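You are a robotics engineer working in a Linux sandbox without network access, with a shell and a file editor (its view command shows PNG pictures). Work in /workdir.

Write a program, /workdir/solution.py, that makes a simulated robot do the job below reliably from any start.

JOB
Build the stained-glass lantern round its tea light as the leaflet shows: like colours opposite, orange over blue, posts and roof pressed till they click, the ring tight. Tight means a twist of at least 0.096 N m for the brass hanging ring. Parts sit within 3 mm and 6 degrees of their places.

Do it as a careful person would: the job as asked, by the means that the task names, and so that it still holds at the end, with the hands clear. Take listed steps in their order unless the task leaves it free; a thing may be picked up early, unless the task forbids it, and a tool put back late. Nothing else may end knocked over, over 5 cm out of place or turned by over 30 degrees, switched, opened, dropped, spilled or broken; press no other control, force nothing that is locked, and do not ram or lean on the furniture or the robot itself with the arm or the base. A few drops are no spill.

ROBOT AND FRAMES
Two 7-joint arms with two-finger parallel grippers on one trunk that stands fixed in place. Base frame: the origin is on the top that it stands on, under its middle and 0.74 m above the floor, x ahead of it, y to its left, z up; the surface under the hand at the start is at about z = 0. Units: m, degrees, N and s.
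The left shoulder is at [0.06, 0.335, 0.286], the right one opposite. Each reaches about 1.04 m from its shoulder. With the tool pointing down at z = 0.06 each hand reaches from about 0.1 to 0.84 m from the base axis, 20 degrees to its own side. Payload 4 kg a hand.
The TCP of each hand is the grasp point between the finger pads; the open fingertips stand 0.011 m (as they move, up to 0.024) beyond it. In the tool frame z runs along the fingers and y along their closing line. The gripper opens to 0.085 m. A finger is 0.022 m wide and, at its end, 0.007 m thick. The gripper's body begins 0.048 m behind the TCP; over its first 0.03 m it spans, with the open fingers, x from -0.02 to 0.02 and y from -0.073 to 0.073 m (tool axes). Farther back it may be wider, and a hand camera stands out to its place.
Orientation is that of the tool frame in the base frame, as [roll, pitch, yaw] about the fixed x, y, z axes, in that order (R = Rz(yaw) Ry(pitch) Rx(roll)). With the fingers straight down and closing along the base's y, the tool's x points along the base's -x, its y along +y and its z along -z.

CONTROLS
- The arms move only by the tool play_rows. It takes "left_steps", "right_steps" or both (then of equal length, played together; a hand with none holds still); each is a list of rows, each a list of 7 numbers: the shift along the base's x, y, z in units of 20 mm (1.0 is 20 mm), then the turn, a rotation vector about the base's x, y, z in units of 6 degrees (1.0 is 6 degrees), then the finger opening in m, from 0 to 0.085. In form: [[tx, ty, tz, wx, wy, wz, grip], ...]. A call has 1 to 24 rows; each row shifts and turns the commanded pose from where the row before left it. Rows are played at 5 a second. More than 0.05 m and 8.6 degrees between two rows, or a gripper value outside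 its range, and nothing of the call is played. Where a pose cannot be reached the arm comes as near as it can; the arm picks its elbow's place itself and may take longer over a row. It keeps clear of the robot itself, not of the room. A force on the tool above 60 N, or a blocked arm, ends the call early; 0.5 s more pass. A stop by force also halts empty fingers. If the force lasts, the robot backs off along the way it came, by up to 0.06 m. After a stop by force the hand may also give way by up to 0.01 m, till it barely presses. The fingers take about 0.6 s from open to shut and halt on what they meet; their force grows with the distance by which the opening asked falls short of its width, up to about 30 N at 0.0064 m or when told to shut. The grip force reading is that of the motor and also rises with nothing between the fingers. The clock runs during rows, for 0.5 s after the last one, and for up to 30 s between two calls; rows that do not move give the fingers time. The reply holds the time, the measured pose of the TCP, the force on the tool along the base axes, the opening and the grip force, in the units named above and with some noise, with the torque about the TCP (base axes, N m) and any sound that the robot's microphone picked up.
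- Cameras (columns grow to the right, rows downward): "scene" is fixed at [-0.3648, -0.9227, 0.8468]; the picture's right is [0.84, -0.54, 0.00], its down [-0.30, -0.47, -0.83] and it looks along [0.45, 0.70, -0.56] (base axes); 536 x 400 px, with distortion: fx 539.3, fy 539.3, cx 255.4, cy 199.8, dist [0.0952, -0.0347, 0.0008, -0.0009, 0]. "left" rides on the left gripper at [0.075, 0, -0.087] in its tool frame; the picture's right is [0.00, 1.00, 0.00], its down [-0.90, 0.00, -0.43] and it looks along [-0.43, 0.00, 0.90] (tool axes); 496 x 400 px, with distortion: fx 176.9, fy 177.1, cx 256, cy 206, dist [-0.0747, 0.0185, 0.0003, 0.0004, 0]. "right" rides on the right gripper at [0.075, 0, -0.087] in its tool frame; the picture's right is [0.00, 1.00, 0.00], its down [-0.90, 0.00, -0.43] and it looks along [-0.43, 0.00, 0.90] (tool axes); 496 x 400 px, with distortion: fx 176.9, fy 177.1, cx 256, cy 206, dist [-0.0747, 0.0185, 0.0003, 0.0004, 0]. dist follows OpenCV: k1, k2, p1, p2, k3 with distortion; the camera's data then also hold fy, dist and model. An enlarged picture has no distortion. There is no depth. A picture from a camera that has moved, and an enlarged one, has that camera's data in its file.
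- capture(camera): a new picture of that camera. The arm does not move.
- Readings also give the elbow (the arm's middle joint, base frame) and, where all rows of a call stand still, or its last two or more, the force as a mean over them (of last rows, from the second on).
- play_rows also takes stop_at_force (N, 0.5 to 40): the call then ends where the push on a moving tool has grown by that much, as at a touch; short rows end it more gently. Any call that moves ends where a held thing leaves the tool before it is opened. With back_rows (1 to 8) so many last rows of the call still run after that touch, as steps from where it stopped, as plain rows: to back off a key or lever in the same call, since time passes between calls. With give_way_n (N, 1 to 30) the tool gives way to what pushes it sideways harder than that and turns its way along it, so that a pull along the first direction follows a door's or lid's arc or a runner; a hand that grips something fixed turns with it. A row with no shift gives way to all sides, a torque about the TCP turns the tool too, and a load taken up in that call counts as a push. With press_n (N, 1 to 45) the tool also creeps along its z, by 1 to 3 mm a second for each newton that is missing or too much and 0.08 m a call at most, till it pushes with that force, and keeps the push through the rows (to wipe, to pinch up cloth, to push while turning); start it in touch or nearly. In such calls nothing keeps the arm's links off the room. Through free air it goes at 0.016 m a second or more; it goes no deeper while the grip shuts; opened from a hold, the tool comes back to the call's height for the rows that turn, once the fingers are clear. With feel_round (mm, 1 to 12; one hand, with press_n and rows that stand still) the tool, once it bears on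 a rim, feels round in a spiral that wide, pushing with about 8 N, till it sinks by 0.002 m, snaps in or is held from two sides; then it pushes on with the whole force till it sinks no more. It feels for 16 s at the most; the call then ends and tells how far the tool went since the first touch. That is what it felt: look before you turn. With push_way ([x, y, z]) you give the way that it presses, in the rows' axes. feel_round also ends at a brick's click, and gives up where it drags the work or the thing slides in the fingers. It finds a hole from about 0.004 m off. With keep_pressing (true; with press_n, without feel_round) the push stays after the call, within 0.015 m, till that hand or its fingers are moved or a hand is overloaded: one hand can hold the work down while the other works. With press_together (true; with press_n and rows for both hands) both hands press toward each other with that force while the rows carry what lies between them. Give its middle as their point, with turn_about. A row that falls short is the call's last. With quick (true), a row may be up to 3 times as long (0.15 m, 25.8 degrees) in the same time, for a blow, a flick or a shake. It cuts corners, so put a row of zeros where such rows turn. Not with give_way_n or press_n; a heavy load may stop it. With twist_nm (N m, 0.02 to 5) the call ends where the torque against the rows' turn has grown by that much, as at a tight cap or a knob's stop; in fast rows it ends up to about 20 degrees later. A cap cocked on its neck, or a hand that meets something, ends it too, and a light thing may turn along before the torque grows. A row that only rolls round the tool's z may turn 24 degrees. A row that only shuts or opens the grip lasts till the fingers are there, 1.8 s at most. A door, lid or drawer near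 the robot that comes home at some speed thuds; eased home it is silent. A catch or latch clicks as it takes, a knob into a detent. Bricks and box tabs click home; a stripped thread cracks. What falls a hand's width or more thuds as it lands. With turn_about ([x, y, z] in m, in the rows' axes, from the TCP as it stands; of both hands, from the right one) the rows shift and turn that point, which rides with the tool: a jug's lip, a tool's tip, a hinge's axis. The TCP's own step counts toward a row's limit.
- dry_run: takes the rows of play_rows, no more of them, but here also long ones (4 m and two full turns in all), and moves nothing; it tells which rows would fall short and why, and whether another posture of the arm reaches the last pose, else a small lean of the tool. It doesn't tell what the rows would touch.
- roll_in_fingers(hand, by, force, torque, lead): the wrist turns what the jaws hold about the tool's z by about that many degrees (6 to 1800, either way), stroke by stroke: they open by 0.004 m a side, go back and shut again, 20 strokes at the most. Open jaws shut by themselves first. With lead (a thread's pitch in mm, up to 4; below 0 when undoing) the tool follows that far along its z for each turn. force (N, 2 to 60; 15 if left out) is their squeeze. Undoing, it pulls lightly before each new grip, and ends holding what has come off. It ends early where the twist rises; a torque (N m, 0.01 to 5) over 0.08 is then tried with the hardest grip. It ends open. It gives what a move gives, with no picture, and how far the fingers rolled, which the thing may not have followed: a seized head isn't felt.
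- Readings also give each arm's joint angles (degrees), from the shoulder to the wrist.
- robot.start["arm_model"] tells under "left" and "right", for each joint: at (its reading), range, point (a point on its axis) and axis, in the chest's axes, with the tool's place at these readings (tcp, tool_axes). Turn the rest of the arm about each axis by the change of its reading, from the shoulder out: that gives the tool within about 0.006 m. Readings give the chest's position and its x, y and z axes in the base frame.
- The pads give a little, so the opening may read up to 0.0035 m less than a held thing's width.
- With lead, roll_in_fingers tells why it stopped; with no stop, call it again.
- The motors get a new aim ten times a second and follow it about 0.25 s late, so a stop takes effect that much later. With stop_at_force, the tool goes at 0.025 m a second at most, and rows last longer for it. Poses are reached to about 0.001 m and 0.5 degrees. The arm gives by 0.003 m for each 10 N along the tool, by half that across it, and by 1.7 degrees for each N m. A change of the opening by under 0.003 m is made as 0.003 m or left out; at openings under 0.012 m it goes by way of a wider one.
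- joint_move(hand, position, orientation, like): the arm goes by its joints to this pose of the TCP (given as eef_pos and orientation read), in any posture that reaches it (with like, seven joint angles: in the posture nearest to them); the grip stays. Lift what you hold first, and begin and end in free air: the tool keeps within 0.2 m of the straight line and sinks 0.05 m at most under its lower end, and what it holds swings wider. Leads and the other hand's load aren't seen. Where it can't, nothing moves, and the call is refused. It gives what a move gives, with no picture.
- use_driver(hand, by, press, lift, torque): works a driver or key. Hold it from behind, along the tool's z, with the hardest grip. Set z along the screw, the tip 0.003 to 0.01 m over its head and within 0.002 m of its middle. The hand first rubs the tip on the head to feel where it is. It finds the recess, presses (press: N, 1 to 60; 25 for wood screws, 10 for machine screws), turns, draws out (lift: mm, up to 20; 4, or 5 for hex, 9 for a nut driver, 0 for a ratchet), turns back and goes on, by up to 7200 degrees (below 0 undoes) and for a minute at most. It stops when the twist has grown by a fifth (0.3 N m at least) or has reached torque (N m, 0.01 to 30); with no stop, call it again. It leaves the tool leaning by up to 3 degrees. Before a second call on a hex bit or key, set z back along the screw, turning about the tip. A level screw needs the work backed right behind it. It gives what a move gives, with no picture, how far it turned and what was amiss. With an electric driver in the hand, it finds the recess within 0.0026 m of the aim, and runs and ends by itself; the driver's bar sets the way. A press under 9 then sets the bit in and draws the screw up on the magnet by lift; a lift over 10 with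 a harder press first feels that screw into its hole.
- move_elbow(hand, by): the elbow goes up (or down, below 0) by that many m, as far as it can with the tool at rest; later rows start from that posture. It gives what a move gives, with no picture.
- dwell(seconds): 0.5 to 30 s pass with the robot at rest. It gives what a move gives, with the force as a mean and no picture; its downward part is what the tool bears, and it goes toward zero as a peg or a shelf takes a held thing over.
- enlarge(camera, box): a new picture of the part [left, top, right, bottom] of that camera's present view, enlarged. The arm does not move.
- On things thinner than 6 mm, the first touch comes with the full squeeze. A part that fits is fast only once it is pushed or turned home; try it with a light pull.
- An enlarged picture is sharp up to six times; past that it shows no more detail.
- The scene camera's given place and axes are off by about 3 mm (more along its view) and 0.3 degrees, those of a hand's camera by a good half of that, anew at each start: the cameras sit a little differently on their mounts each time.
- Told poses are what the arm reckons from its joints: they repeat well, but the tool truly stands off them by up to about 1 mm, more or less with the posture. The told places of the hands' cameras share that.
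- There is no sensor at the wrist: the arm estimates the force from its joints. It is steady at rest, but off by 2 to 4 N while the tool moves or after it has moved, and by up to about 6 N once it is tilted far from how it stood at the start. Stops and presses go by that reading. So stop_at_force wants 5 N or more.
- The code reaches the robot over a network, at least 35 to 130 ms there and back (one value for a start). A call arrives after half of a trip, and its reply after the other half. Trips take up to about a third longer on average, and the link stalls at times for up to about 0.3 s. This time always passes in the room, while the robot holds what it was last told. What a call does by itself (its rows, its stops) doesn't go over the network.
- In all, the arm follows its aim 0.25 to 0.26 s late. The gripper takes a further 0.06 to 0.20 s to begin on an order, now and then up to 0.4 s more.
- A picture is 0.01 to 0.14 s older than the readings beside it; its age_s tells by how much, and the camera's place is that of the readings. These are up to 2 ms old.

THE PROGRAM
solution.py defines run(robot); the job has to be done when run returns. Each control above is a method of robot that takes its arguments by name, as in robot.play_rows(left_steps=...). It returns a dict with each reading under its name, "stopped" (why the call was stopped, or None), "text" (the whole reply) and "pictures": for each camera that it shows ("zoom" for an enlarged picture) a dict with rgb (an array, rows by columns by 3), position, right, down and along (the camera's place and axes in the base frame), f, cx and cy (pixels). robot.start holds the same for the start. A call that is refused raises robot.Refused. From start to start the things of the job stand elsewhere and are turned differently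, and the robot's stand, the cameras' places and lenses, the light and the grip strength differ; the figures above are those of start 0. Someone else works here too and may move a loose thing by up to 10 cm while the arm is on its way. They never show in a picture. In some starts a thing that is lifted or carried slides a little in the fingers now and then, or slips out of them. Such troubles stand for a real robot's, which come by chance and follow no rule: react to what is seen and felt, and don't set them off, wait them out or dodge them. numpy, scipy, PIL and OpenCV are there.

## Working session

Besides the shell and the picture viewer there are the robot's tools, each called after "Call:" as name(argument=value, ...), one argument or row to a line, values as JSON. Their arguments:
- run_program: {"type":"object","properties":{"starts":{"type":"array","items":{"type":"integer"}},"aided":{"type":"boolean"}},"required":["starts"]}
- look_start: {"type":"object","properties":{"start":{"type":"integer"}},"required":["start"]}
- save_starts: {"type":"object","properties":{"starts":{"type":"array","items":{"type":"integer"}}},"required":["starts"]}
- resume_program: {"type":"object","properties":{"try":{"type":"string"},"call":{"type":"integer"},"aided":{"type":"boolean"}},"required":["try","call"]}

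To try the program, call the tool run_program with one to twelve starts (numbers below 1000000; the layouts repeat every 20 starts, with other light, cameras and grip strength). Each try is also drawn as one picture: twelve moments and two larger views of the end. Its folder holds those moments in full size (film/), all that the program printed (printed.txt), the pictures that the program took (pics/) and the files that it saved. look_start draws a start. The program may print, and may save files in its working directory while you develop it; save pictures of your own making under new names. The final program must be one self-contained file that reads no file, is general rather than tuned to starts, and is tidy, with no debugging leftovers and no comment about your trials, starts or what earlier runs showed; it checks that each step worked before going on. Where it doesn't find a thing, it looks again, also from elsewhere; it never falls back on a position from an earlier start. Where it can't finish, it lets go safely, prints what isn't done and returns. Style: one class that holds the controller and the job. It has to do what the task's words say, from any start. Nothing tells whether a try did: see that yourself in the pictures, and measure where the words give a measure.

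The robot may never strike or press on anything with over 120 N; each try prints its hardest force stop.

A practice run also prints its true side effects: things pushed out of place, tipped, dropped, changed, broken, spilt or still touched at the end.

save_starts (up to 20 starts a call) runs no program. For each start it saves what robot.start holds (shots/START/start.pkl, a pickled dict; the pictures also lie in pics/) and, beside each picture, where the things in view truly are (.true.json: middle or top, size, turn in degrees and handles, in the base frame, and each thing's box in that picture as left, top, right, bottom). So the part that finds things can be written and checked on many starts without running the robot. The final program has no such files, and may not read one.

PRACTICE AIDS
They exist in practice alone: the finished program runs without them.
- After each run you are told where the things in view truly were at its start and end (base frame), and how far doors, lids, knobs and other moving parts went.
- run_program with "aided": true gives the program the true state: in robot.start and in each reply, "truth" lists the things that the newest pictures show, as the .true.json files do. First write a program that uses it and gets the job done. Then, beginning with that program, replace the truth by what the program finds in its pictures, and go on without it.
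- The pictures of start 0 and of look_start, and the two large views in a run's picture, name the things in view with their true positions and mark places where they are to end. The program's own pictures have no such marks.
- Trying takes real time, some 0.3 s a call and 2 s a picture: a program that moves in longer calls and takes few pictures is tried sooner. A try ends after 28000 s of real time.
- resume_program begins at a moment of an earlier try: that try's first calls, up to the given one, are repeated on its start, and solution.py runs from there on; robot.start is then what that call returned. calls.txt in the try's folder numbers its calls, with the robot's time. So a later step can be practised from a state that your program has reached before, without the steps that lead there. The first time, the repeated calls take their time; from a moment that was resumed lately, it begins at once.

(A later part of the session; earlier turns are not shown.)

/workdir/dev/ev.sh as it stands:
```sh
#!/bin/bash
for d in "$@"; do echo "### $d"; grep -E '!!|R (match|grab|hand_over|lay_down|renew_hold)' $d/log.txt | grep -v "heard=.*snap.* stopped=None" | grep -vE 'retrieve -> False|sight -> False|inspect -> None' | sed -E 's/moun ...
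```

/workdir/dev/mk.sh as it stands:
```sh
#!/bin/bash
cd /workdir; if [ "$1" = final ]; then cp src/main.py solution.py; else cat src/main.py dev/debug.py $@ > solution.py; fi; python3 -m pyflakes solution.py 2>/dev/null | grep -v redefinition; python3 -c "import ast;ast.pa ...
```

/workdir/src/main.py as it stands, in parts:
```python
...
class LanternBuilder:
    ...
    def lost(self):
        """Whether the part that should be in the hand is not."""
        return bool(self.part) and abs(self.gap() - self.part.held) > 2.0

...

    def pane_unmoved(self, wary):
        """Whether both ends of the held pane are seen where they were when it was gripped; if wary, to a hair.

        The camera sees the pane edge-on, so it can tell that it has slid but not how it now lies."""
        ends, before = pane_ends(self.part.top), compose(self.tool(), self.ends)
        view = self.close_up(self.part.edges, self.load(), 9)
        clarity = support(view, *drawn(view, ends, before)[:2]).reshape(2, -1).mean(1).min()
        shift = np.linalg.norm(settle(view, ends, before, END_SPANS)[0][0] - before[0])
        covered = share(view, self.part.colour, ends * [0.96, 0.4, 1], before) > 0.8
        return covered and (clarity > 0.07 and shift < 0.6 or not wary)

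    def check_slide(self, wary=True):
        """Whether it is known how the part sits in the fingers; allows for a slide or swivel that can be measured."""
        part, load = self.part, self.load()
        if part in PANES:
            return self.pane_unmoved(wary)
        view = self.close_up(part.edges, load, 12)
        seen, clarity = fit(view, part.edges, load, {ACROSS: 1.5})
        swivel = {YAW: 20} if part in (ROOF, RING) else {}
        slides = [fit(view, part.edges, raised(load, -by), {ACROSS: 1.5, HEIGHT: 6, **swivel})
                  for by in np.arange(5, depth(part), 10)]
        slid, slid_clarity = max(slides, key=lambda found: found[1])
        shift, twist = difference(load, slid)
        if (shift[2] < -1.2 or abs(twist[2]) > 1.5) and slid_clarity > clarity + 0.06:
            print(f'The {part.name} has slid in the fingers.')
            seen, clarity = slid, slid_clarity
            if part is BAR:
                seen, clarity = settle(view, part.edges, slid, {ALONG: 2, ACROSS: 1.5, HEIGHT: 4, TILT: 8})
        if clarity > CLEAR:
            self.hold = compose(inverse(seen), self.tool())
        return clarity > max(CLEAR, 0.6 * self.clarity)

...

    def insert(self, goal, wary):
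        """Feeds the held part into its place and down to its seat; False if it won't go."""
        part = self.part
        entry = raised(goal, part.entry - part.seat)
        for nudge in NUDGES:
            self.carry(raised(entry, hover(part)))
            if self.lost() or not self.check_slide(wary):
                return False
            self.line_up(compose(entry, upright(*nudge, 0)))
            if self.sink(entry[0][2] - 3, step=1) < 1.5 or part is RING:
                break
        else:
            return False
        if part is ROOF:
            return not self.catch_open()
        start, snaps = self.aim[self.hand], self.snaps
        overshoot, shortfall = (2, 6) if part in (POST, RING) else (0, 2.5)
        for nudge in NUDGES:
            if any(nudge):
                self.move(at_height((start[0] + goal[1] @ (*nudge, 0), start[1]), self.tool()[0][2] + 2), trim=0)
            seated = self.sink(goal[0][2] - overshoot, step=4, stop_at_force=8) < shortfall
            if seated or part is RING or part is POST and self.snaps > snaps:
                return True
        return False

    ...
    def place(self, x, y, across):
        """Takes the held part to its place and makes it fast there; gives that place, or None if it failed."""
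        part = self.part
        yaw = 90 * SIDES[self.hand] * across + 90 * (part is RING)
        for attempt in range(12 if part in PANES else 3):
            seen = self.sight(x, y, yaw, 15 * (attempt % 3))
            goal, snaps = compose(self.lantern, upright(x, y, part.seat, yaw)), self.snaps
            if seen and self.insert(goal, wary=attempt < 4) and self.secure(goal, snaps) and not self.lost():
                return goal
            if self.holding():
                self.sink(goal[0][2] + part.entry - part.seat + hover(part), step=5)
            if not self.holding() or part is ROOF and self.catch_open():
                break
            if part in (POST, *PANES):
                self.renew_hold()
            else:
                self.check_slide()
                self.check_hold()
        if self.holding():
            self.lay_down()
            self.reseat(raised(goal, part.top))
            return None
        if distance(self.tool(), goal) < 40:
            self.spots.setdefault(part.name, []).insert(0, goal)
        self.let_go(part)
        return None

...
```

```bash
cd /workdir; python3 - <<'E'
s=open('src/main.py').read()
def rep(a,b):
    global s
    assert s.count(a)==1,a
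    s=s.replace(a,b)
rep('''    def pane_unmoved(self, wary):
        """Whether both ends of the held pane are seen where they were when it was gripped; if wary, to a hair.
''','''    def pane_unmoved(self, rigour):
        """Whether the held pane's ends are seen where they were when it was gripped, by so many ever finer tests.
''')
rep('''        return covered and (clarity > 0.07 and shift < 0.6 or not wary)

    def check_slide(self, wary=True):
''','''        return all((covered, clarity > 0.07, shift < 0.6)[:rigour])

    def check_slide(self, rigour=3):
''')
rep("return self.pane_unmoved(wary)","return self.pane_unmoved(rigour)")
rep("if self.lost() or not self.check_slide(wary):","if self.lost() or not self.check_slide(rigour):")
rep("def insert(self, goal, wary):","def insert(self, goal, rigour):")
rep("wary=attempt < 4","rigour=3 - attempt // 3")
open('src/main.py','w').write(s)
E
dev/mk.sh; grep -n "wary" src/main.py; awk 'length>120{print FILENAME": "FNR}' src/main.py
```

```text
(no output)
```

Call:
run_program(
  starts=[317,400,401,402,403,404,405,406,408,409,412,414],
)

```text
start 317: the program ran to its end; ended at 938 s after 715 calls; force stops 0; side effects: none; picture: runs/033_start317/film.png
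truly, at the start (base frame, m): white tea light middle [0.32, 0.2, 0.023], turned -90.0 degrees; tall blue pane middle [0.213, 0.065, 0.045], turned 0.0 degrees; grey glazing bar middle [0.213, 0.245, 0.028], turned 0.0 degrees; short orange pane middle [0.213, -0.165, 0.035], turned 0.0 degrees; tall blue pane middle [0.213, 0.11, 0.045], turned 0.0 degrees; grey glazing bar middle [0.213, 0.285, 0.028], turned 0.0 degrees; short orange pane middle [0.213, -0.21, 0.035], turned 0.0 degrees; tall green pane middle [0.213, 0.155, 0.045], turned 0.0 degrees; grey glazing bar middle [0.213, 0.325, 0.028], turned 0.0 degrees; short red pane middle [0.213, -0.255, 0.035], turned 0.0 degrees; tall green pane middle [0.213, 0.2, 0.045], turned 0.0 degrees; grey glazing bar middle [0.213, 0.365, 0.028], turned 0.0 degrees; short red pane middle [0.213, -0.3, 0.035], turned 0.0 degrees; grooved lantern post middle [0.273, -0.365, 0.073], turned -90.0 degrees; grooved lantern post middle [0.273, -0.425, 0.073], turned -90.0 degrees; grooved lantern post middle [0.217, -0.365, 0.073], turned -90.0 degrees
truly, at the end (base frame, m): white tea light middle [0.23, -0.05, 0.037], turned -100.0 degrees; tall blue pane middle [0.189, -0.05, 0.059], turned 90.0 degrees; grey glazing bar middle [0.272, -0.049, 0.09], turned 90.0 degrees; short orange pane middle [0.188, -0.049, 0.111], turned -90.0 degrees; tall blue pane middle [0.273, -0.05, 0.059], turned 90.0 degrees; grey glazing bar middle [0.188, -0.049, 0.09], turned 90.0 degrees; short orange pane middle [0.273, -0.049, 0.111], turned -90.0 degrees; tall green pane middle [0.23, -0.007, 0.059], turned 0.0 degrees; grey glazing bar middle [0.231, -0.091, 0.09], turned 0.0 degrees; short red pane middle [0.231, -0.091,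 0.111], turned 0.0 degrees; tall green pane middle [0.231, -0.092, 0.059], turned 0.0 degrees; grey glazing bar middle [0.23, -0.007, 0.09], turned 0.0 degrees; short red pane middle [0.23, -0.007, 0.111], turned 0.0 degrees; grooved lantern post middle [0.273, -0.007, 0.077], turned -90.0 degrees; grooved lantern post middle [0.189, -0.007, 0.077], turned -90.0 degrees; grooved lantern post middle [0.272, -0.091, 0.077], turned -90.0 degrees
The post has slid in the fingers.
The blue pane has slid in the fingers.
The ring has slid in the fingers.
The lantern is built.
t 938.3 calls 715 pictures 174 clicks 5

start 400: the program ran to its end; ended at 1050 s after 783 calls; force stops 0; side effects: none; picture: runs/033_start400/film.png
truly, at the start (base frame, m): white tea light middle [0.32, 0.2, 0.023], turned -90.0 degrees; tall blue pane middle [0.213, 0.065, 0.045], turned 0.0 degrees; grey glazing bar middle [0.213, 0.245, 0.028], turned 0.0 degrees; short orange pane middle [0.213, -0.165, 0.035], turned 0.0 degrees; tall blue pane middle [0.213, 0.11, 0.045], turned 0.0 degrees; grey glazing bar middle [0.213, 0.285, 0.028], turned 0.0 degrees; short orange pane middle [0.213, -0.21, 0.035], turned 0.0 degrees; tall green pane middle [0.213, 0.155, 0.045], turned 0.0 degrees; grey glazing bar middle [0.213, 0.325, 0.028], turned 0.0 degrees; short red pane middle [0.213, -0.255, 0.035], turned 0.0 degrees; tall green pane middle [0.213, 0.2, 0.045], turned 0.0 degrees; grey glazing bar middle [0.213, 0.365, 0.028], turned 0.0 degrees; short red pane middle [0.213, -0.3, 0.035], turned 0.0 degrees; grooved lantern post middle [0.273, -0.365, 0.073], turned -90.0 degrees; grooved lantern post middle [0.273, -0.425, 0.073], turned -90.0 degrees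; grooved lantern post middle [0.217, -0.365, 0.073], turned -90.0 degrees
truly, at the end (base frame, m): white tea light middle [0.23, -0.05, 0.037], turned -85.0 degrees; tall blue pane middle [0.188, -0.049, 0.059], turned 89.0 degrees; grey glazing bar middle [0.272, -0.05, 0.09], turned 90.0 degrees; short orange pane middle [0.188, -0.049, 0.111], turned -90.0 degrees; tall blue pane middle [0.272, -0.05, 0.059], turned 90.0 degrees; grey glazing bar middle [0.188, -0.049, 0.09], turned 89.0 degrees; short orange pane middle [0.272, -0.05, 0.111], turned -90.0 degrees; tall green pane middle [0.23, -0.008, 0.059], turned -1.0 degrees; grey glazing bar middle [0.229, -0.092, 0.09], turned -1.0 degrees; short red pane middle [0.229, -0.092, 0.111], turned -1.0 degrees; tall green pane middle [0.229, -0.092, 0.059], turned 0.0 degrees; grey glazing bar middle [0.23, -0.008, 0.09], turned -1.0 degrees; short red pane middle [0.23, -0.008, 0.111], turned 0.0 degrees; grooved lantern post middle [0.272, -0.008, 0.077], turned -91.0 degrees; grooved lantern post middle [0.188, -0.008, 0.077], turned -91.0 degrees; grooved lantern post middle [0.272, -0.092, 0.077], turned -91.0 degrees
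The post has slid in the fingers.
The post has slid in the fingers.
The post has slid in the fingers.
The blue pane has slid in the fingers.
The blue pane has slid in the fingers.
The blue pane has slid in the fingers.
The glazing bar has slid in the fingers.
The glazing bar has slid in the fingers.
The orange pane has slid in the fingers.
The lantern is built.
t 1050.0 calls 783 pictures 188 clicks 5

start 401: the program ran to its end; ended at 1032 s after 770 calls; force stops 0; side effects: none; picture: runs/033_start401/film.png
truly, at the start (base frame, m): white tea light middle [0.32, 0.2, 0.023], turned -90.0 degrees; tall blue pane middle [0.213, 0.065, 0.045], turned 0.0 degrees; grey glazing bar middle [0.213, 0.245, 0.028], turned 0.0 degrees; short orange pane middle [0.213, -0.165, 0.035], turned 0.0 degrees; tall blue pane middle [0.213, 0.11, 0.045], turned 0.0 degrees; grey glazing bar middle [0.213, 0.285, 0.028], turned 0.0 degrees; short orange pane middle [0.213, -0.21, 0.035], turned 0.0 degrees; tall green pane middle [0.213, 0.155, 0.045], turned 0.0 degrees; grey glazing bar middle [0.213, 0.325, 0.028], turned 0.0 degrees; short red pane middle [0.213, -0.255, 0.035], turned 0.0 degrees; tall green pane middle [0.213, 0.2, 0.045], turned 0.0 degrees; grey glazing bar middle [0.213, 0.365, 0.028], turned 0.0 degrees; short red pane middle [0.213, -0.3, 0.035], turned 0.0 degrees; grooved lantern post middle [0.273, -0.365, 0.073], turned -90.0 degrees; grooved lantern post middle [0.273, -0.425, 0.073], turned -90.0 degrees; grooved lantern post middle [0.217, -0.365, 0.073], turned -90.0 degrees
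truly, at the end (base frame, m): white tea light middle [0.23, -0.05, 0.037], turned -90.0 degrees; tall blue pane middle [0.188, -0.05, 0.059], turned 90.0 degrees; grey glazing bar middle [0.272, -0.05, 0.09], turned 89.0 degrees; short orange pane middle [0.188, -0.05, 0.111], turned -90.0 degrees; tall blue pane middle [0.272, -0.051, 0.059], turned 90.0 degrees; grey glazing bar middle [0.188, -0.05, 0.09], turned 90.0 degrees; short orange pane middle [0.273, -0.05, 0.111], turned -90.0 degrees; tall green pane middle [0.23, -0.008, 0.059], turned 0.0 degrees; grey glazing bar middle [0.23, -0.092, 0.09], turned 0.0 degrees; short red pane middle [0.231, -0.092, 0.111], turned 0.0 degrees; tall green pane middle [0.23, -0.092, 0.059], turned -1.0 degrees; grey glazing bar middle [0.231, -0.008, 0.09], turned 0.0 degrees; grooved lantern post middle [0.188, -0.008, 0.077], turned -91.0 degrees; grooved lantern post middle [0.272, -0.092, 0.077], turned -90.0 degrees; grooved lantern post middle [0.188, -0.092, 0.077], turned -90.0 degrees; copper lantern roof middle [0.23, -0.05, 0.158], turned -90.0 degrees
The green pane has slid in the fingers.
The red pane has slid in the fingers.
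The roof has slipped out of the fingers.
The ring has slid in the fingers.
The lantern is built.
t 1031.7 calls 770 pictures 182 clicks 5

start 402: the program ran to its end; ended at 974 s after 750 calls; force stops 0; side effects: none; picture: runs/033_start402/film.png
truly, at the start (base frame, m): white tea light middle [0.32, 0.2, 0.023], turned -90.0 degrees; tall blue pane middle [0.213, 0.065, 0.045], turned 0.0 degrees; grey glazing bar middle [0.213, 0.245, 0.028], turned 0.0 degrees; short orange pane middle [0.213, -0.165, 0.035], turned 0.0 degrees; tall blue pane middle [0.213, 0.11, 0.045], turned 0.0 degrees; grey glazing bar middle [0.213, 0.285, 0.028], turned 0.0 degrees; short orange pane middle [0.213, -0.21, 0.035], turned 0.0 degrees; tall green pane middle [0.213, 0.155, 0.045], turned 0.0 degrees; grey glazing bar middle [0.213, 0.325, 0.028], turned 0.0 degrees; short red pane middle [0.213, -0.255, 0.035], turned 0.0 degrees; tall green pane middle [0.213, 0.2, 0.045], turned 0.0 degrees; grey glazing bar middle [0.213, 0.365, 0.028], turned 0.0 degrees; short red pane middle [0.213, -0.3, 0.035], turned 0.0 degrees; grooved lantern post middle [0.273, -0.365, 0.073], turned -90.0 degrees; grooved lantern post middle [0.273, -0.425, 0.073], turned -90.0 degrees; grooved lantern post middle [0.217, -0.365, 0.073], turned -90.0 degrees
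truly, at the end (base frame, m): white tea light middle [0.231, -0.05, 0.037], turned -90.0 degrees; tall blue pane middle [0.188, -0.05, 0.059], turned 90.0 degrees; grey glazing bar middle [0.272, -0.05, 0.09], turned 90.0 degrees; short orange pane middle [0.188, -0.05, 0.111], turned -90.0 degrees; tall blue pane middle [0.272, -0.05, 0.059], turned 90.0 degrees; grey glazing bar middle [0.188, -0.05, 0.09], turned 90.0 degrees; short orange pane middle [0.272, -0.05, 0.111], turned -90.0 degrees; tall green pane middle [0.231, -0.008, 0.059], turned 0.0 degrees; grey glazing bar middle [0.23, -0.092, 0.09], turned 0.0 degrees; short red pane middle [0.23, -0.092, 0.111], turned 0.0 degrees; tall green pane middle [0.23, -0.091, 0.059], turned 0.0 degrees; grey glazing bar middle [0.23, -0.008, 0.09], turned 0.0 degrees; short red pane middle [0.23, -0.007, 0.111], turned 0.0 degrees; grooved lantern post middle [0.272, -0.008, 0.077], turned -89.0 degrees; grooved lantern post middle [0.188, -0.008, 0.077], turned -90.0 degrees; grooved lantern post middle [0.272, -0.092, 0.077], turned -90.0 degrees
The post has slid in the fingers.
The blue pane has slid in the fingers.
The glazing bar has slid in the fingers.
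The red pane has slid in the fingers.
The lantern is built.
t 974.3 calls 750 pictures 175 clicks 5

start 403: the program ran to its end; ended at 981 s after 774 calls; force stops 0; side effects: none; picture: runs/033_start403/film.png
truly, at the start (base frame, m): white tea light middle [0.32, 0.2, 0.023], turned -90.0 degrees; tall blue pane middle [0.213, 0.065, 0.045], turned 0.0 degrees; grey glazing bar middle [0.213, 0.245, 0.028], turned 0.0 degrees; short orange pane middle [0.213, -0.165, 0.035], turned 0.0 degrees; tall blue pane middle [0.213, 0.11, 0.045], turned 0.0 degrees; grey glazing bar middle [0.213, 0.285, 0.028], turned 0.0 degrees; short orange pane middle [0.213, -0.21, 0.035], turned 0.0 degrees; tall green pane middle [0.213, 0.155, 0.045], turned 0.0 degrees; grey glazing bar middle [0.213, 0.325, 0.028], turned 0.0 degrees; short red pane middle [0.213, -0.255, 0.035], turned 0.0 degrees; tall green pane middle [0.213, 0.2, 0.045], turned 0.0 degrees; grey glazing bar middle [0.213, 0.365, 0.028], turned 0.0 degrees; short red pane middle [0.213, -0.3, 0.035], turned 0.0 degrees; grooved lantern post middle [0.273, -0.365, 0.073], turned -90.0 degrees; grooved lantern post middle [0.273, -0.425, 0.073], turned -90.0 degrees; grooved lantern post middle [0.217, -0.365, 0.073], turned -90.0 degrees
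truly, at the end (base frame, m): white tea light middle [0.23, -0.049, 0.037], turned -90.0 degrees; tall blue pane middle [0.189, -0.05, 0.059], turned 90.0 degrees; grey glazing bar middle [0.272, -0.05, 0.09], turned 90.0 degrees; short orange pane middle [0.188, -0.05, 0.111], turned -90.0 degrees; tall blue pane middle [0.272, -0.05, 0.059], turned 90.0 degrees; grey glazing bar middle [0.189, -0.05, 0.09], turned 90.0 degrees; short orange pane middle [0.272, -0.049, 0.111], turned -90.0 degrees; tall green pane middle [0.231, -0.007, 0.059], turned 0.0 degrees; grey glazing bar middle [0.23, -0.091, 0.09], turned 0.0 degrees; short red pane middle [0.231, -0.091, 0.111], turned 0.0 degrees; tall green pane middle [0.231, -0.091, 0.059], turned 0.0 degrees; grey glazing bar middle [0.23, -0.007, 0.09], turned 0.0 degrees; short red pane middle [0.23, -0.007, 0.111], turned 0.0 degrees; grooved lantern post middle [0.272, -0.092, 0.077], turned -91.0 degrees; grooved lantern post middle [0.188, -0.091, 0.077], turned -89.0 degrees; copper lantern roof middle [0.23, -0.05, 0.158], turned -90.0 degrees
The green pane has slid in the fingers.
The glazing bar has slid in the fingers.
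The roof has slipped out of the fingers.
The roof has slid in the fingers.
The lantern is built.
t 980.8 calls 774 pictures 186 clicks 5

start 404: the program ran to its end; ended at 904 s after 700 calls; force stops 0; side effects: none; picture: runs/033_start404/film.png
truly, at the start (base frame, m): white tea light middle [0.32, 0.2, 0.023], turned -90.0 degrees; tall blue pane middle [0.213, 0.065, 0.045], turned 0.0 degrees; grey glazing bar middle [0.213, 0.245, 0.028], turned 0.0 degrees; short orange pane middle [0.213, -0.165, 0.035], turned 0.0 degrees; tall blue pane middle [0.213, 0.11, 0.045], turned 0.0 degrees; grey glazing bar middle [0.213, 0.285, 0.028], turned 0.0 degrees; short orange pane middle [0.213, -0.21, 0.035], turned 0.0 degrees; tall green pane middle [0.213, 0.155, 0.045], turned 0.0 degrees; grey glazing bar middle [0.213, 0.325, 0.028], turned 0.0 degrees; short red pane middle [0.213, -0.255, 0.035], turned 0.0 degrees; tall green pane middle [0.213, 0.2, 0.045], turned 0.0 degrees; grey glazing bar middle [0.213, 0.365, 0.028], turned 0.0 degrees; short red pane middle [0.213, -0.3, 0.035], turned 0.0 degrees; grooved lantern post middle [0.273, -0.365, 0.073], turned -90.0 degrees; grooved lantern post middle [0.273, -0.425, 0.073], turned -90.0 degrees; grooved lantern post middle [0.217, -0.365, 0.073], turned -90.0 degrees
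truly, at the end (base frame, m): white tea light middle [0.231, -0.05, 0.037], turned -90.0 degrees; tall blue pane middle [0.188, -0.05, 0.059], turned 90.0 degrees; grey glazing bar middle [0.272, -0.05, 0.09], turned 90.0 degrees; short orange pane middle [0.188, -0.05, 0.111], turned -90.0 degrees; tall blue pane middle [0.272, -0.05, 0.059], turned 90.0 degrees; grey glazing bar middle [0.188, -0.05, 0.09], turned 90.0 degrees; short orange pane middle [0.272, -0.05, 0.111], turned -90.0 degrees; tall green pane middle [0.23, -0.008, 0.059], turned 0.0 degrees; grey glazing bar middle [0.23, -0.092, 0.09], turned 0.0 degrees; short red pane middle [0.231, -0.092, 0.111], turned 0.0 degrees; tall green pane middle [0.23, -0.092, 0.059], turned 0.0 degrees; grey glazing bar middle [0.231, -0.008, 0.09], turned 0.0 degrees; short red pane middle [0.231, -0.008, 0.111], turned 0.0 degrees; grooved lantern post middle [0.272, -0.092, 0.077], turned -89.0 degrees; grooved lantern post middle [0.188, -0.092, 0.077], turned -90.0 degrees; copper lantern roof middle [0.23, -0.05, 0.158], turned -90.0 degrees
The lantern is built.
t 903.6 calls 700 pictures 169 clicks 5

start 405: the program ran to its end; ended at 915 s after 706 calls; force stops 0; side effects: none; picture: runs/033_start405/film.png
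truly, at the start (base frame, m): white tea light middle [0.32, 0.2, 0.023], turned -90.0 degrees; tall blue pane middle [0.213, 0.065, 0.045], turned 0.0 degrees; grey glazing bar middle [0.213, 0.245, 0.028], turned 0.0 degrees; short orange pane middle [0.213, -0.165, 0.035], turned 0.0 degrees; tall blue pane middle [0.213, 0.11, 0.045], turned 0.0 degrees; grey glazing bar middle [0.213, 0.285, 0.028], turned 0.0 degrees; short orange pane middle [0.213, -0.21, 0.035], turned 0.0 degrees; tall green pane middle [0.213, 0.155, 0.045], turned 0.0 degrees; grey glazing bar middle [0.213, 0.325, 0.028], turned 0.0 degrees; short red pane middle [0.213, -0.255, 0.035], turned 0.0 degrees; tall green pane middle [0.213, 0.2, 0.045], turned 0.0 degrees; grey glazing bar middle [0.213, 0.365, 0.028], turned 0.0 degrees; short red pane middle [0.213, -0.3, 0.035], turned 0.0 degrees; grooved lantern post middle [0.273, -0.365, 0.073], turned -90.0 degrees; grooved lantern post middle [0.273, -0.425, 0.073], turned -90.0 degrees; grooved lantern post middle [0.217, -0.365, 0.073], turned -90.0 degrees
truly, at the end (base frame, m): white tea light middle [0.23, -0.051, 0.037], turned -90.0 degrees; tall blue pane middle [0.188, -0.05, 0.059], turned 89.0 degrees; grey glazing bar middle [0.272, -0.05, 0.09], turned 89.0 degrees; short orange pane middle [0.188, -0.05, 0.111], turned -91.0 degrees; tall blue pane middle [0.272, -0.05, 0.059], turned 89.0 degrees; grey glazing bar middle [0.188, -0.049, 0.09], turned 89.0 degrees; short orange pane middle [0.272, -0.05, 0.111], turned -91.0 degrees; tall green pane middle [0.23, -0.008, 0.059], turned -1.0 degrees; grey glazing bar middle [0.229, -0.092, 0.09], turned -1.0 degrees; short red pane middle [0.229, -0.092, 0.111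], turned -1.0 degrees; tall green pane middle [0.229, -0.092, 0.059], turned -1.0 degrees; grey glazing bar middle [0.23, -0.008, 0.09], turned 0.0 degrees; grooved lantern post middle [0.188, -0.008, 0.077], turned -90.0 degrees; grooved lantern post middle [0.272, -0.092, 0.077], turned -90.0 degrees; grooved lantern post middle [0.188, -0.092, 0.077], turned -90.0 degrees; copper lantern roof middle [0.23, -0.05, 0.158], turned -90.0 degrees
The lantern is built.
t 914.6 calls 706 pictures 170 clicks 5

start 406: the program ran to its end; ended at 914 s after 711 calls; force stops 0; side effects: none; picture: runs/033_start406/film.png
truly, at the start (base frame, m): white tea light middle [0.32, 0.2, 0.023], turned -90.0 degrees; tall blue pane middle [0.213, 0.065, 0.045], turned 0.0 degrees; grey glazing bar middle [0.213, 0.245, 0.028], turned 0.0 degrees; short orange pane middle [0.213, -0.165, 0.035], turned 0.0 degrees; tall blue pane middle [0.213, 0.11, 0.045], turned 0.0 degrees; grey glazing bar middle [0.213, 0.285, 0.028], turned 0.0 degrees; short orange pane middle [0.213, -0.21, 0.035], turned 0.0 degrees; tall green pane middle [0.213, 0.155, 0.045], turned 0.0 degrees; grey glazing bar middle [0.213, 0.325, 0.028], turned 0.0 degrees; short red pane middle [0.213, -0.255, 0.035], turned 0.0 degrees; tall green pane middle [0.213, 0.2, 0.045], turned 0.0 degrees; grey glazing bar middle [0.213, 0.365, 0.028], turned 0.0 degrees; short red pane middle [0.213, -0.3, 0.035], turned 0.0 degrees; grooved lantern post middle [0.273, -0.365, 0.073], turned -90.0 degrees; grooved lantern post middle [0.273, -0.425, 0.073], turned -90.0 degrees; grooved lantern post middle [0.217, -0.365, 0.073], turned -90.0 degrees
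truly, at the end (base frame, m): white tea light middle [0.231, -0.05, 0.037], turned -90.0 degrees; tall blue pane middle [0.189, -0.05, 0.059], turned 90.0 degrees; grey glazing bar middle [0.272, -0.05, 0.09], turned 90.0 degrees; short orange pane middle [0.189, -0.05, 0.111], turned -90.0 degrees; tall blue pane middle [0.272, -0.05, 0.059], turned 90.0 degrees; grey glazing bar middle [0.189, -0.05, 0.09], turned 90.0 degrees; short orange pane middle [0.273, -0.05, 0.111], turned -90.0 degrees; tall green pane middle [0.231, -0.007, 0.059], turned 0.0 degrees; grey glazing bar middle [0.23, -0.092, 0.09], turned 0.0 degrees; short red pane middle [0.23, -0.091, 0.111], turned 0.0 degrees; tall green pane middle [0.231, -0.092, 0.059], turned 0.0 degrees; grey glazing bar middle [0.23, -0.008, 0.09], turned 0.0 degrees; short red pane middle [0.23, -0.008, 0.111], turned 0.0 degrees; grooved lantern post middle [0.273, -0.008, 0.077], turned -90.0 degrees; grooved lantern post middle [0.188, -0.008, 0.077], turned -90.0 degrees; grooved lantern post middle [0.272, -0.092, 0.077], turned -90.0 degrees
The post has slid in the fingers.
The green pane has slid in the fingers.
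The glazing bar has slid in the fingers.
The lantern is built.
t 913.6 calls 711 pictures 172 clicks 5

start 408: the program ran to its end; ended at 913 s after 701 calls; force stops 0; side effects: none; picture: runs/033_start408/film.png
truly, at the start (base frame, m): white tea light middle [0.32, 0.2, 0.023], turned -90.0 degrees; tall blue pane middle [0.213, 0.065, 0.045], turned 0.0 degrees; grey glazing bar middle [0.213, 0.245, 0.028], turned 0.0 degrees; short orange pane middle [0.213, -0.165, 0.035], turned 0.0 degrees; tall blue pane middle [0.213, 0.11, 0.045], turned 0.0 degrees; grey glazing bar middle [0.213, 0.285, 0.028], turned 0.0 degrees; short orange pane middle [0.213, -0.21, 0.035], turned 0.0 degrees; tall green pane middle [0.213, 0.155, 0.045], turned 0.0 degrees; grey glazing bar middle [0.213, 0.325, 0.028], turned 0.0 degrees; short red pane middle [0.213, -0.255, 0.035], turned 0.0 degrees; tall green pane middle [0.213, 0.2, 0.045], turned 0.0 degrees; grey glazing bar middle [0.213, 0.365, 0.028], turned 0.0 degrees; short red pane middle [0.213, -0.3, 0.035], turned 0.0 degrees; grooved lantern post middle [0.273, -0.365, 0.073], turned -90.0 degrees; grooved lantern post middle [0.273, -0.425, 0.073], turned -90.0 degrees; grooved lantern post middle [0.217, -0.365, 0.073], turned -90.0 degrees
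truly, at the end (base frame, m): white tea light middle [0.23, -0.05, 0.037], turned -90.0 degrees; tall blue pane middle [0.188, -0.05, 0.059], turned 90.0 degrees; grey glazing bar middle [0.272, -0.051, 0.09], turned 89.0 degrees; short orange pane middle [0.188, -0.05, 0.111], turned -90.0 degrees; tall blue pane middle [0.272, -0.051, 0.059], turned 90.0 degrees; grey glazing bar middle [0.188, -0.05, 0.09], turned 89.0 degrees; short orange pane middle [0.272, -0.051, 0.111], turned -91.0 degrees; tall green pane middle [0.23, -0.008, 0.059], turned -1.0 degrees; grey glazing bar middle [0.229, -0.092, 0.09], turned 0.0 degrees; short red pane middle [0.229, -0.092, 0.111], turned 0.0 degrees; tall green pane middle [0.229, -0.092, 0.059], turned 0.0 degrees; grey glazing bar middle [0.23, -0.008, 0.09], turned 0.0 degrees; short red pane middle [0.23, -0.008, 0.111], turned -1.0 degrees; grooved lantern post middle [0.272, -0.008, 0.077], turned -90.0 degrees; grooved lantern post middle [0.188, -0.008, 0.077], turned -90.0 degrees; grooved lantern post middle [0.272, -0.092, 0.077], turned -90.0 degrees
The lantern is built.
t 913.0 calls 701 pictures 169 clicks 5

start 409: the program ran to its end; ended at 958 s after 694 calls; force stops 0; side effects: none; picture: runs/033_start409/film.png
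truly, at the start (base frame, m): white tea light middle [0.32, 0.2, 0.023], turned -90.0 degrees; tall blue pane middle [0.213, 0.065, 0.045], turned 0.0 degrees; grey glazing bar middle [0.213, 0.245, 0.028], turned 0.0 degrees; short orange pane middle [0.213, -0.165, 0.035], turned 0.0 degrees; tall blue pane middle [0.213, 0.11, 0.045], turned 0.0 degrees; grey glazing bar middle [0.213, 0.285, 0.028], turned 0.0 degrees; short orange pane middle [0.213, -0.21, 0.035], turned 0.0 degrees; tall green pane middle [0.213, 0.155, 0.045], turned 0.0 degrees; grey glazing bar middle [0.213, 0.325, 0.028], turned 0.0 degrees; short red pane middle [0.213, -0.255, 0.035], turned 0.0 degrees; tall green pane middle [0.213, 0.2, 0.045], turned 0.0 degrees; grey glazing bar middle [0.213, 0.365, 0.028], turned 0.0 degrees; short red pane middle [0.213, -0.3, 0.035], turned 0.0 degrees; grooved lantern post middle [0.273, -0.365, 0.073], turned -90.0 degrees; grooved lantern post middle [0.273, -0.425, 0.073], turned -90.0 degrees; grooved lantern post middle [0.217, -0.365, 0.073], turned -90.0 degrees
truly, at the end (base frame, m): white tea light middle [0.23, -0.051, 0.037], turned -90.0 degrees; tall blue pane middle [0.188, -0.049, 0.059], turned 90.0 degrees; grey glazing bar middle [0.272, -0.05, 0.09], turned 89.0 degrees; short orange pane middle [0.188, -0.049, 0.111], turned -90.0 degrees; tall blue pane middle [0.272, -0.05, 0.059], turned 89.0 degrees; grey glazing bar middle [0.188, -0.049, 0.09], turned 90.0 degrees; short orange pane middle [0.272, -0.05, 0.111], turned -90.0 degrees; tall green pane middle [0.23, -0.008, 0.059], turned 0.0 degrees; grey glazing bar middle [0.23, -0.092, 0.09], turned 0.0 degrees; short red pane middle [0.23, -0.092, 0.111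], turned -1.0 degrees; tall green pane middle [0.23, -0.092, 0.059], turned 0.0 degrees; grey glazing bar middle [0.231, -0.008, 0.09], turned 0.0 degrees; short red pane middle [0.23, -0.008, 0.111], turned 0.0 degrees; grooved lantern post middle [0.272, -0.008, 0.077], turned -91.0 degrees; grooved lantern post middle [0.188, -0.008, 0.077], turned -90.0 degrees; grooved lantern post middle [0.272, -0.092, 0.077], turned -90.0 degrees
The post has slid in the fingers.
The blue pane has slid in the fingers.
The lantern is built.
t 957.7 calls 694 pictures 172 clicks 5

start 412: the program ran to its end; ended at 965 s after 747 calls; force stops 0; side effects: none; picture: runs/033_start412/film.png
truly, at the start (base frame, m): white tea light middle [0.32, 0.2, 0.023], turned -90.0 degrees; tall blue pane middle [0.213, 0.065, 0.045], turned 0.0 degrees; grey glazing bar middle [0.213, 0.245, 0.028], turned 0.0 degrees; short orange pane middle [0.213, -0.165, 0.035], turned 0.0 degrees; tall blue pane middle [0.213, 0.11, 0.045], turned 0.0 degrees; grey glazing bar middle [0.213, 0.285, 0.028], turned 0.0 degrees; short orange pane middle [0.213, -0.21, 0.035], turned 0.0 degrees; tall green pane middle [0.213, 0.155, 0.045], turned 0.0 degrees; grey glazing bar middle [0.213, 0.325, 0.028], turned 0.0 degrees; short red pane middle [0.213, -0.255, 0.035], turned 0.0 degrees; tall green pane middle [0.213, 0.2, 0.045], turned 0.0 degrees; grey glazing bar middle [0.213, 0.365, 0.028], turned 0.0 degrees; short red pane middle [0.213, -0.3, 0.035], turned 0.0 degrees; grooved lantern post middle [0.273, -0.365, 0.073], turned -90.0 degrees; grooved lantern post middle [0.273, -0.425, 0.073], turned -90.0 degrees; grooved lantern post middle [0.217,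 -0.365, 0.073], turned -90.0 degrees
truly, at the end (base frame, m): white tea light middle [0.231, -0.05, 0.037], turned -90.0 degrees; tall blue pane middle [0.188, -0.049, 0.059], turned 90.0 degrees; grey glazing bar middle [0.273, -0.05, 0.09], turned 90.0 degrees; short orange pane middle [0.189, -0.05, 0.111], turned -90.0 degrees; tall blue pane middle [0.272, -0.05, 0.059], turned 90.0 degrees; grey glazing bar middle [0.188, -0.05, 0.09], turned 90.0 degrees; short orange pane middle [0.273, -0.05, 0.111], turned -90.0 degrees; tall green pane middle [0.23, -0.008, 0.059], turned 0.0 degrees; grey glazing bar middle [0.23, -0.092, 0.09], turned 0.0 degrees; short red pane middle [0.23, -0.091, 0.111], turned 0.0 degrees; tall green pane middle [0.23, -0.092, 0.059], turned -1.0 degrees; grey glazing bar middle [0.23, -0.007, 0.09], turned 0.0 degrees; grooved lantern post middle [0.188, -0.008, 0.077], turned -90.0 degrees; grooved lantern post middle [0.272, -0.092, 0.077], turned -90.0 degrees; grooved lantern post middle [0.188, -0.092, 0.077], turned -91.0 degrees; copper lantern roof middle [0.23, -0.05, 0.158], turned -90.0 degrees
The blue pane has slid in the fingers.
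The glazing bar has slid in the fingers.
The glazing bar has slid in the fingers.
The orange pane has slid in the fingers.
The roof has slid in the fingers.
The lantern is built.
t 965.1 calls 747 pictures 177 clicks 5

start 414: the program ran to its end; ended at 916 s after 718 calls; force stops 0; side effects: none; picture: runs/033_start414/film.png
truly, at the start (base frame, m): white tea light middle [0.32, 0.2, 0.023], turned -90.0 degrees; tall blue pane middle [0.213, 0.065, 0.045], turned 0.0 degrees; grey glazing bar middle [0.213, 0.245, 0.028], turned 0.0 degrees; short orange pane middle [0.213, -0.165, 0.035], turned 0.0 degrees; tall blue pane middle [0.213, 0.11, 0.045], turned 0.0 degrees; grey glazing bar middle [0.213, 0.285, 0.028], turned 0.0 degrees; short orange pane middle [0.213, -0.21, 0.035], turned 0.0 degrees; tall green pane middle [0.213, 0.155, 0.045], turned 0.0 degrees; grey glazing bar middle [0.213, 0.325, 0.028], turned 0.0 degrees; short red pane middle [0.213, -0.255, 0.035], turned 0.0 degrees; tall green pane middle [0.213, 0.2, 0.045], turned 0.0 degrees; grey glazing bar middle [0.213, 0.365, 0.028], turned 0.0 degrees; short red pane middle [0.213, -0.3, 0.035], turned 0.0 degrees; grooved lantern post middle [0.273, -0.365, 0.073], turned -90.0 degrees; grooved lantern post middle [0.273, -0.425, 0.073], turned -90.0 degrees; grooved lantern post middle [0.217, -0.365, 0.073], turned -90.0 degrees
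truly, at the end (base frame, m): white tea light middle [0.23, -0.051, 0.037], turned -91.0 degrees; tall blue pane middle [0.189, -0.05, 0.059], turned 90.0 degrees; grey glazing bar middle [0.272, -0.05, 0.09], turned 90.0 degrees; short orange pane middle [0.188, -0.05, 0.111], turned -90.0 degrees; tall blue pane middle [0.273, -0.05, 0.059], turned 90.0 degrees; grey glazing bar middle [0.188, -0.05, 0.09], turned 90.0 degrees; short orange pane middle [0.272, -0.05, 0.111], turned -90.0 degrees; tall green pane middle [0.231, -0.008, 0.059], turned 0.0 degrees; grey glazing bar middle [0.23, -0.092, 0.09], turned 0.0 degrees; short red pane middle [0.23, -0.092, 0.111], turned 0.0 degrees; tall green pane middle [0.23, -0.092, 0.059], turned 0.0 degrees; grey glazing bar middle [0.231, -0.008, 0.09], turned 0.0 degrees; grooved lantern post middle [0.188, -0.008, 0.077], turned -90.0 degrees; grooved lantern post middle [0.272, -0.092, 0.077], turned -90.0 degrees; grooved lantern post middle [0.188, -0.092, 0.077], turned -90.0 degrees; copper lantern roof middle [0.23, -0.05, 0.158], turned -90.0 degrees
The lantern is built.
t 915.7 calls 718 pictures 171 clicks 5
```

```bash
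cd /workdir; W=130 dev/ev.sh runs/033_start* | grep -vE "R renew_hold|insert -> False|pane_unmoved|check_slide -> False" | head -70
```

```text
### runs/033_start317
 !! #131 step 3 slide 13.8
 !! #417 t562.3 step 13 place/insert/sink heard=pop clicks=3 stopped=None
 !! #564 step 18 slide 0.8
 !! #564 step 18 swivel 16.0
### runs/033_start400
 !! #84 step 1 slide 2.2
 !! #112 step 2 slide 11.0
 !! #176 step 4 slide 1.6
 !! #377 step 10 slide 2.1
 !! #404 step 11 slide 2.2
### runs/033_start401
 !! #558 t754.5 step 17 place/sight/travel heard=thud clicks=4 stopped=stopped in row 9 (right hand): the held thing left the tool
 !! #618 step 18 swivel 9.0
### runs/033_start402
 !! #170 step 4 slide 8.8
 !! #338 step 10 slide 1.8
 !! #503 t665.7 step 16 place/insert/sink heard=pop clicks=3 stopped=stopped in row 10 (right hand): the force on the tool changed
 !! #504 t666.4 step 16 place/insert heard=pop clicks=2 stopped=None
 !! #507 t669.5 step 16 place/insert/sink heard=snap clicks=3 stopped=stopped in row 2 (right hand): the force on the tool changed
 !! #509 t671.5 step 16 place/insert/sink heard=pop clicks=2 stopped=stopped in row 2 (right hand): the force on the tool changed 
### runs/033_start403
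 !! #417 step 12 slide 1.3
 !! #561 t718.3 step 17 place/sight/travel clicks=4 stopped=stopped in row 4 (right hand): the held thing left the tool
 !! #583 step 17 slide 1.9
 !! #583 step 17 swivel 4.0
### runs/033_start404
### runs/033_start405
### runs/033_start406
 !! #165 step 4 slide 13.4
 !! #362 step 11 slide 2.7
### runs/033_start408
### runs/033_start409
 !! #72 step 1 slide 1.9
 !! #410 t576.7 step 13 place/insert/sink heard=pop clicks=3 stopped=None
### runs/033_start412
 !! #353 step 10 slide 2.6
 !! #376 step 11 slide 1.2
 !! #561 step 17 slide 1.2
 !! #561 step 17 swivel -2.6
### runs/033_start414
```

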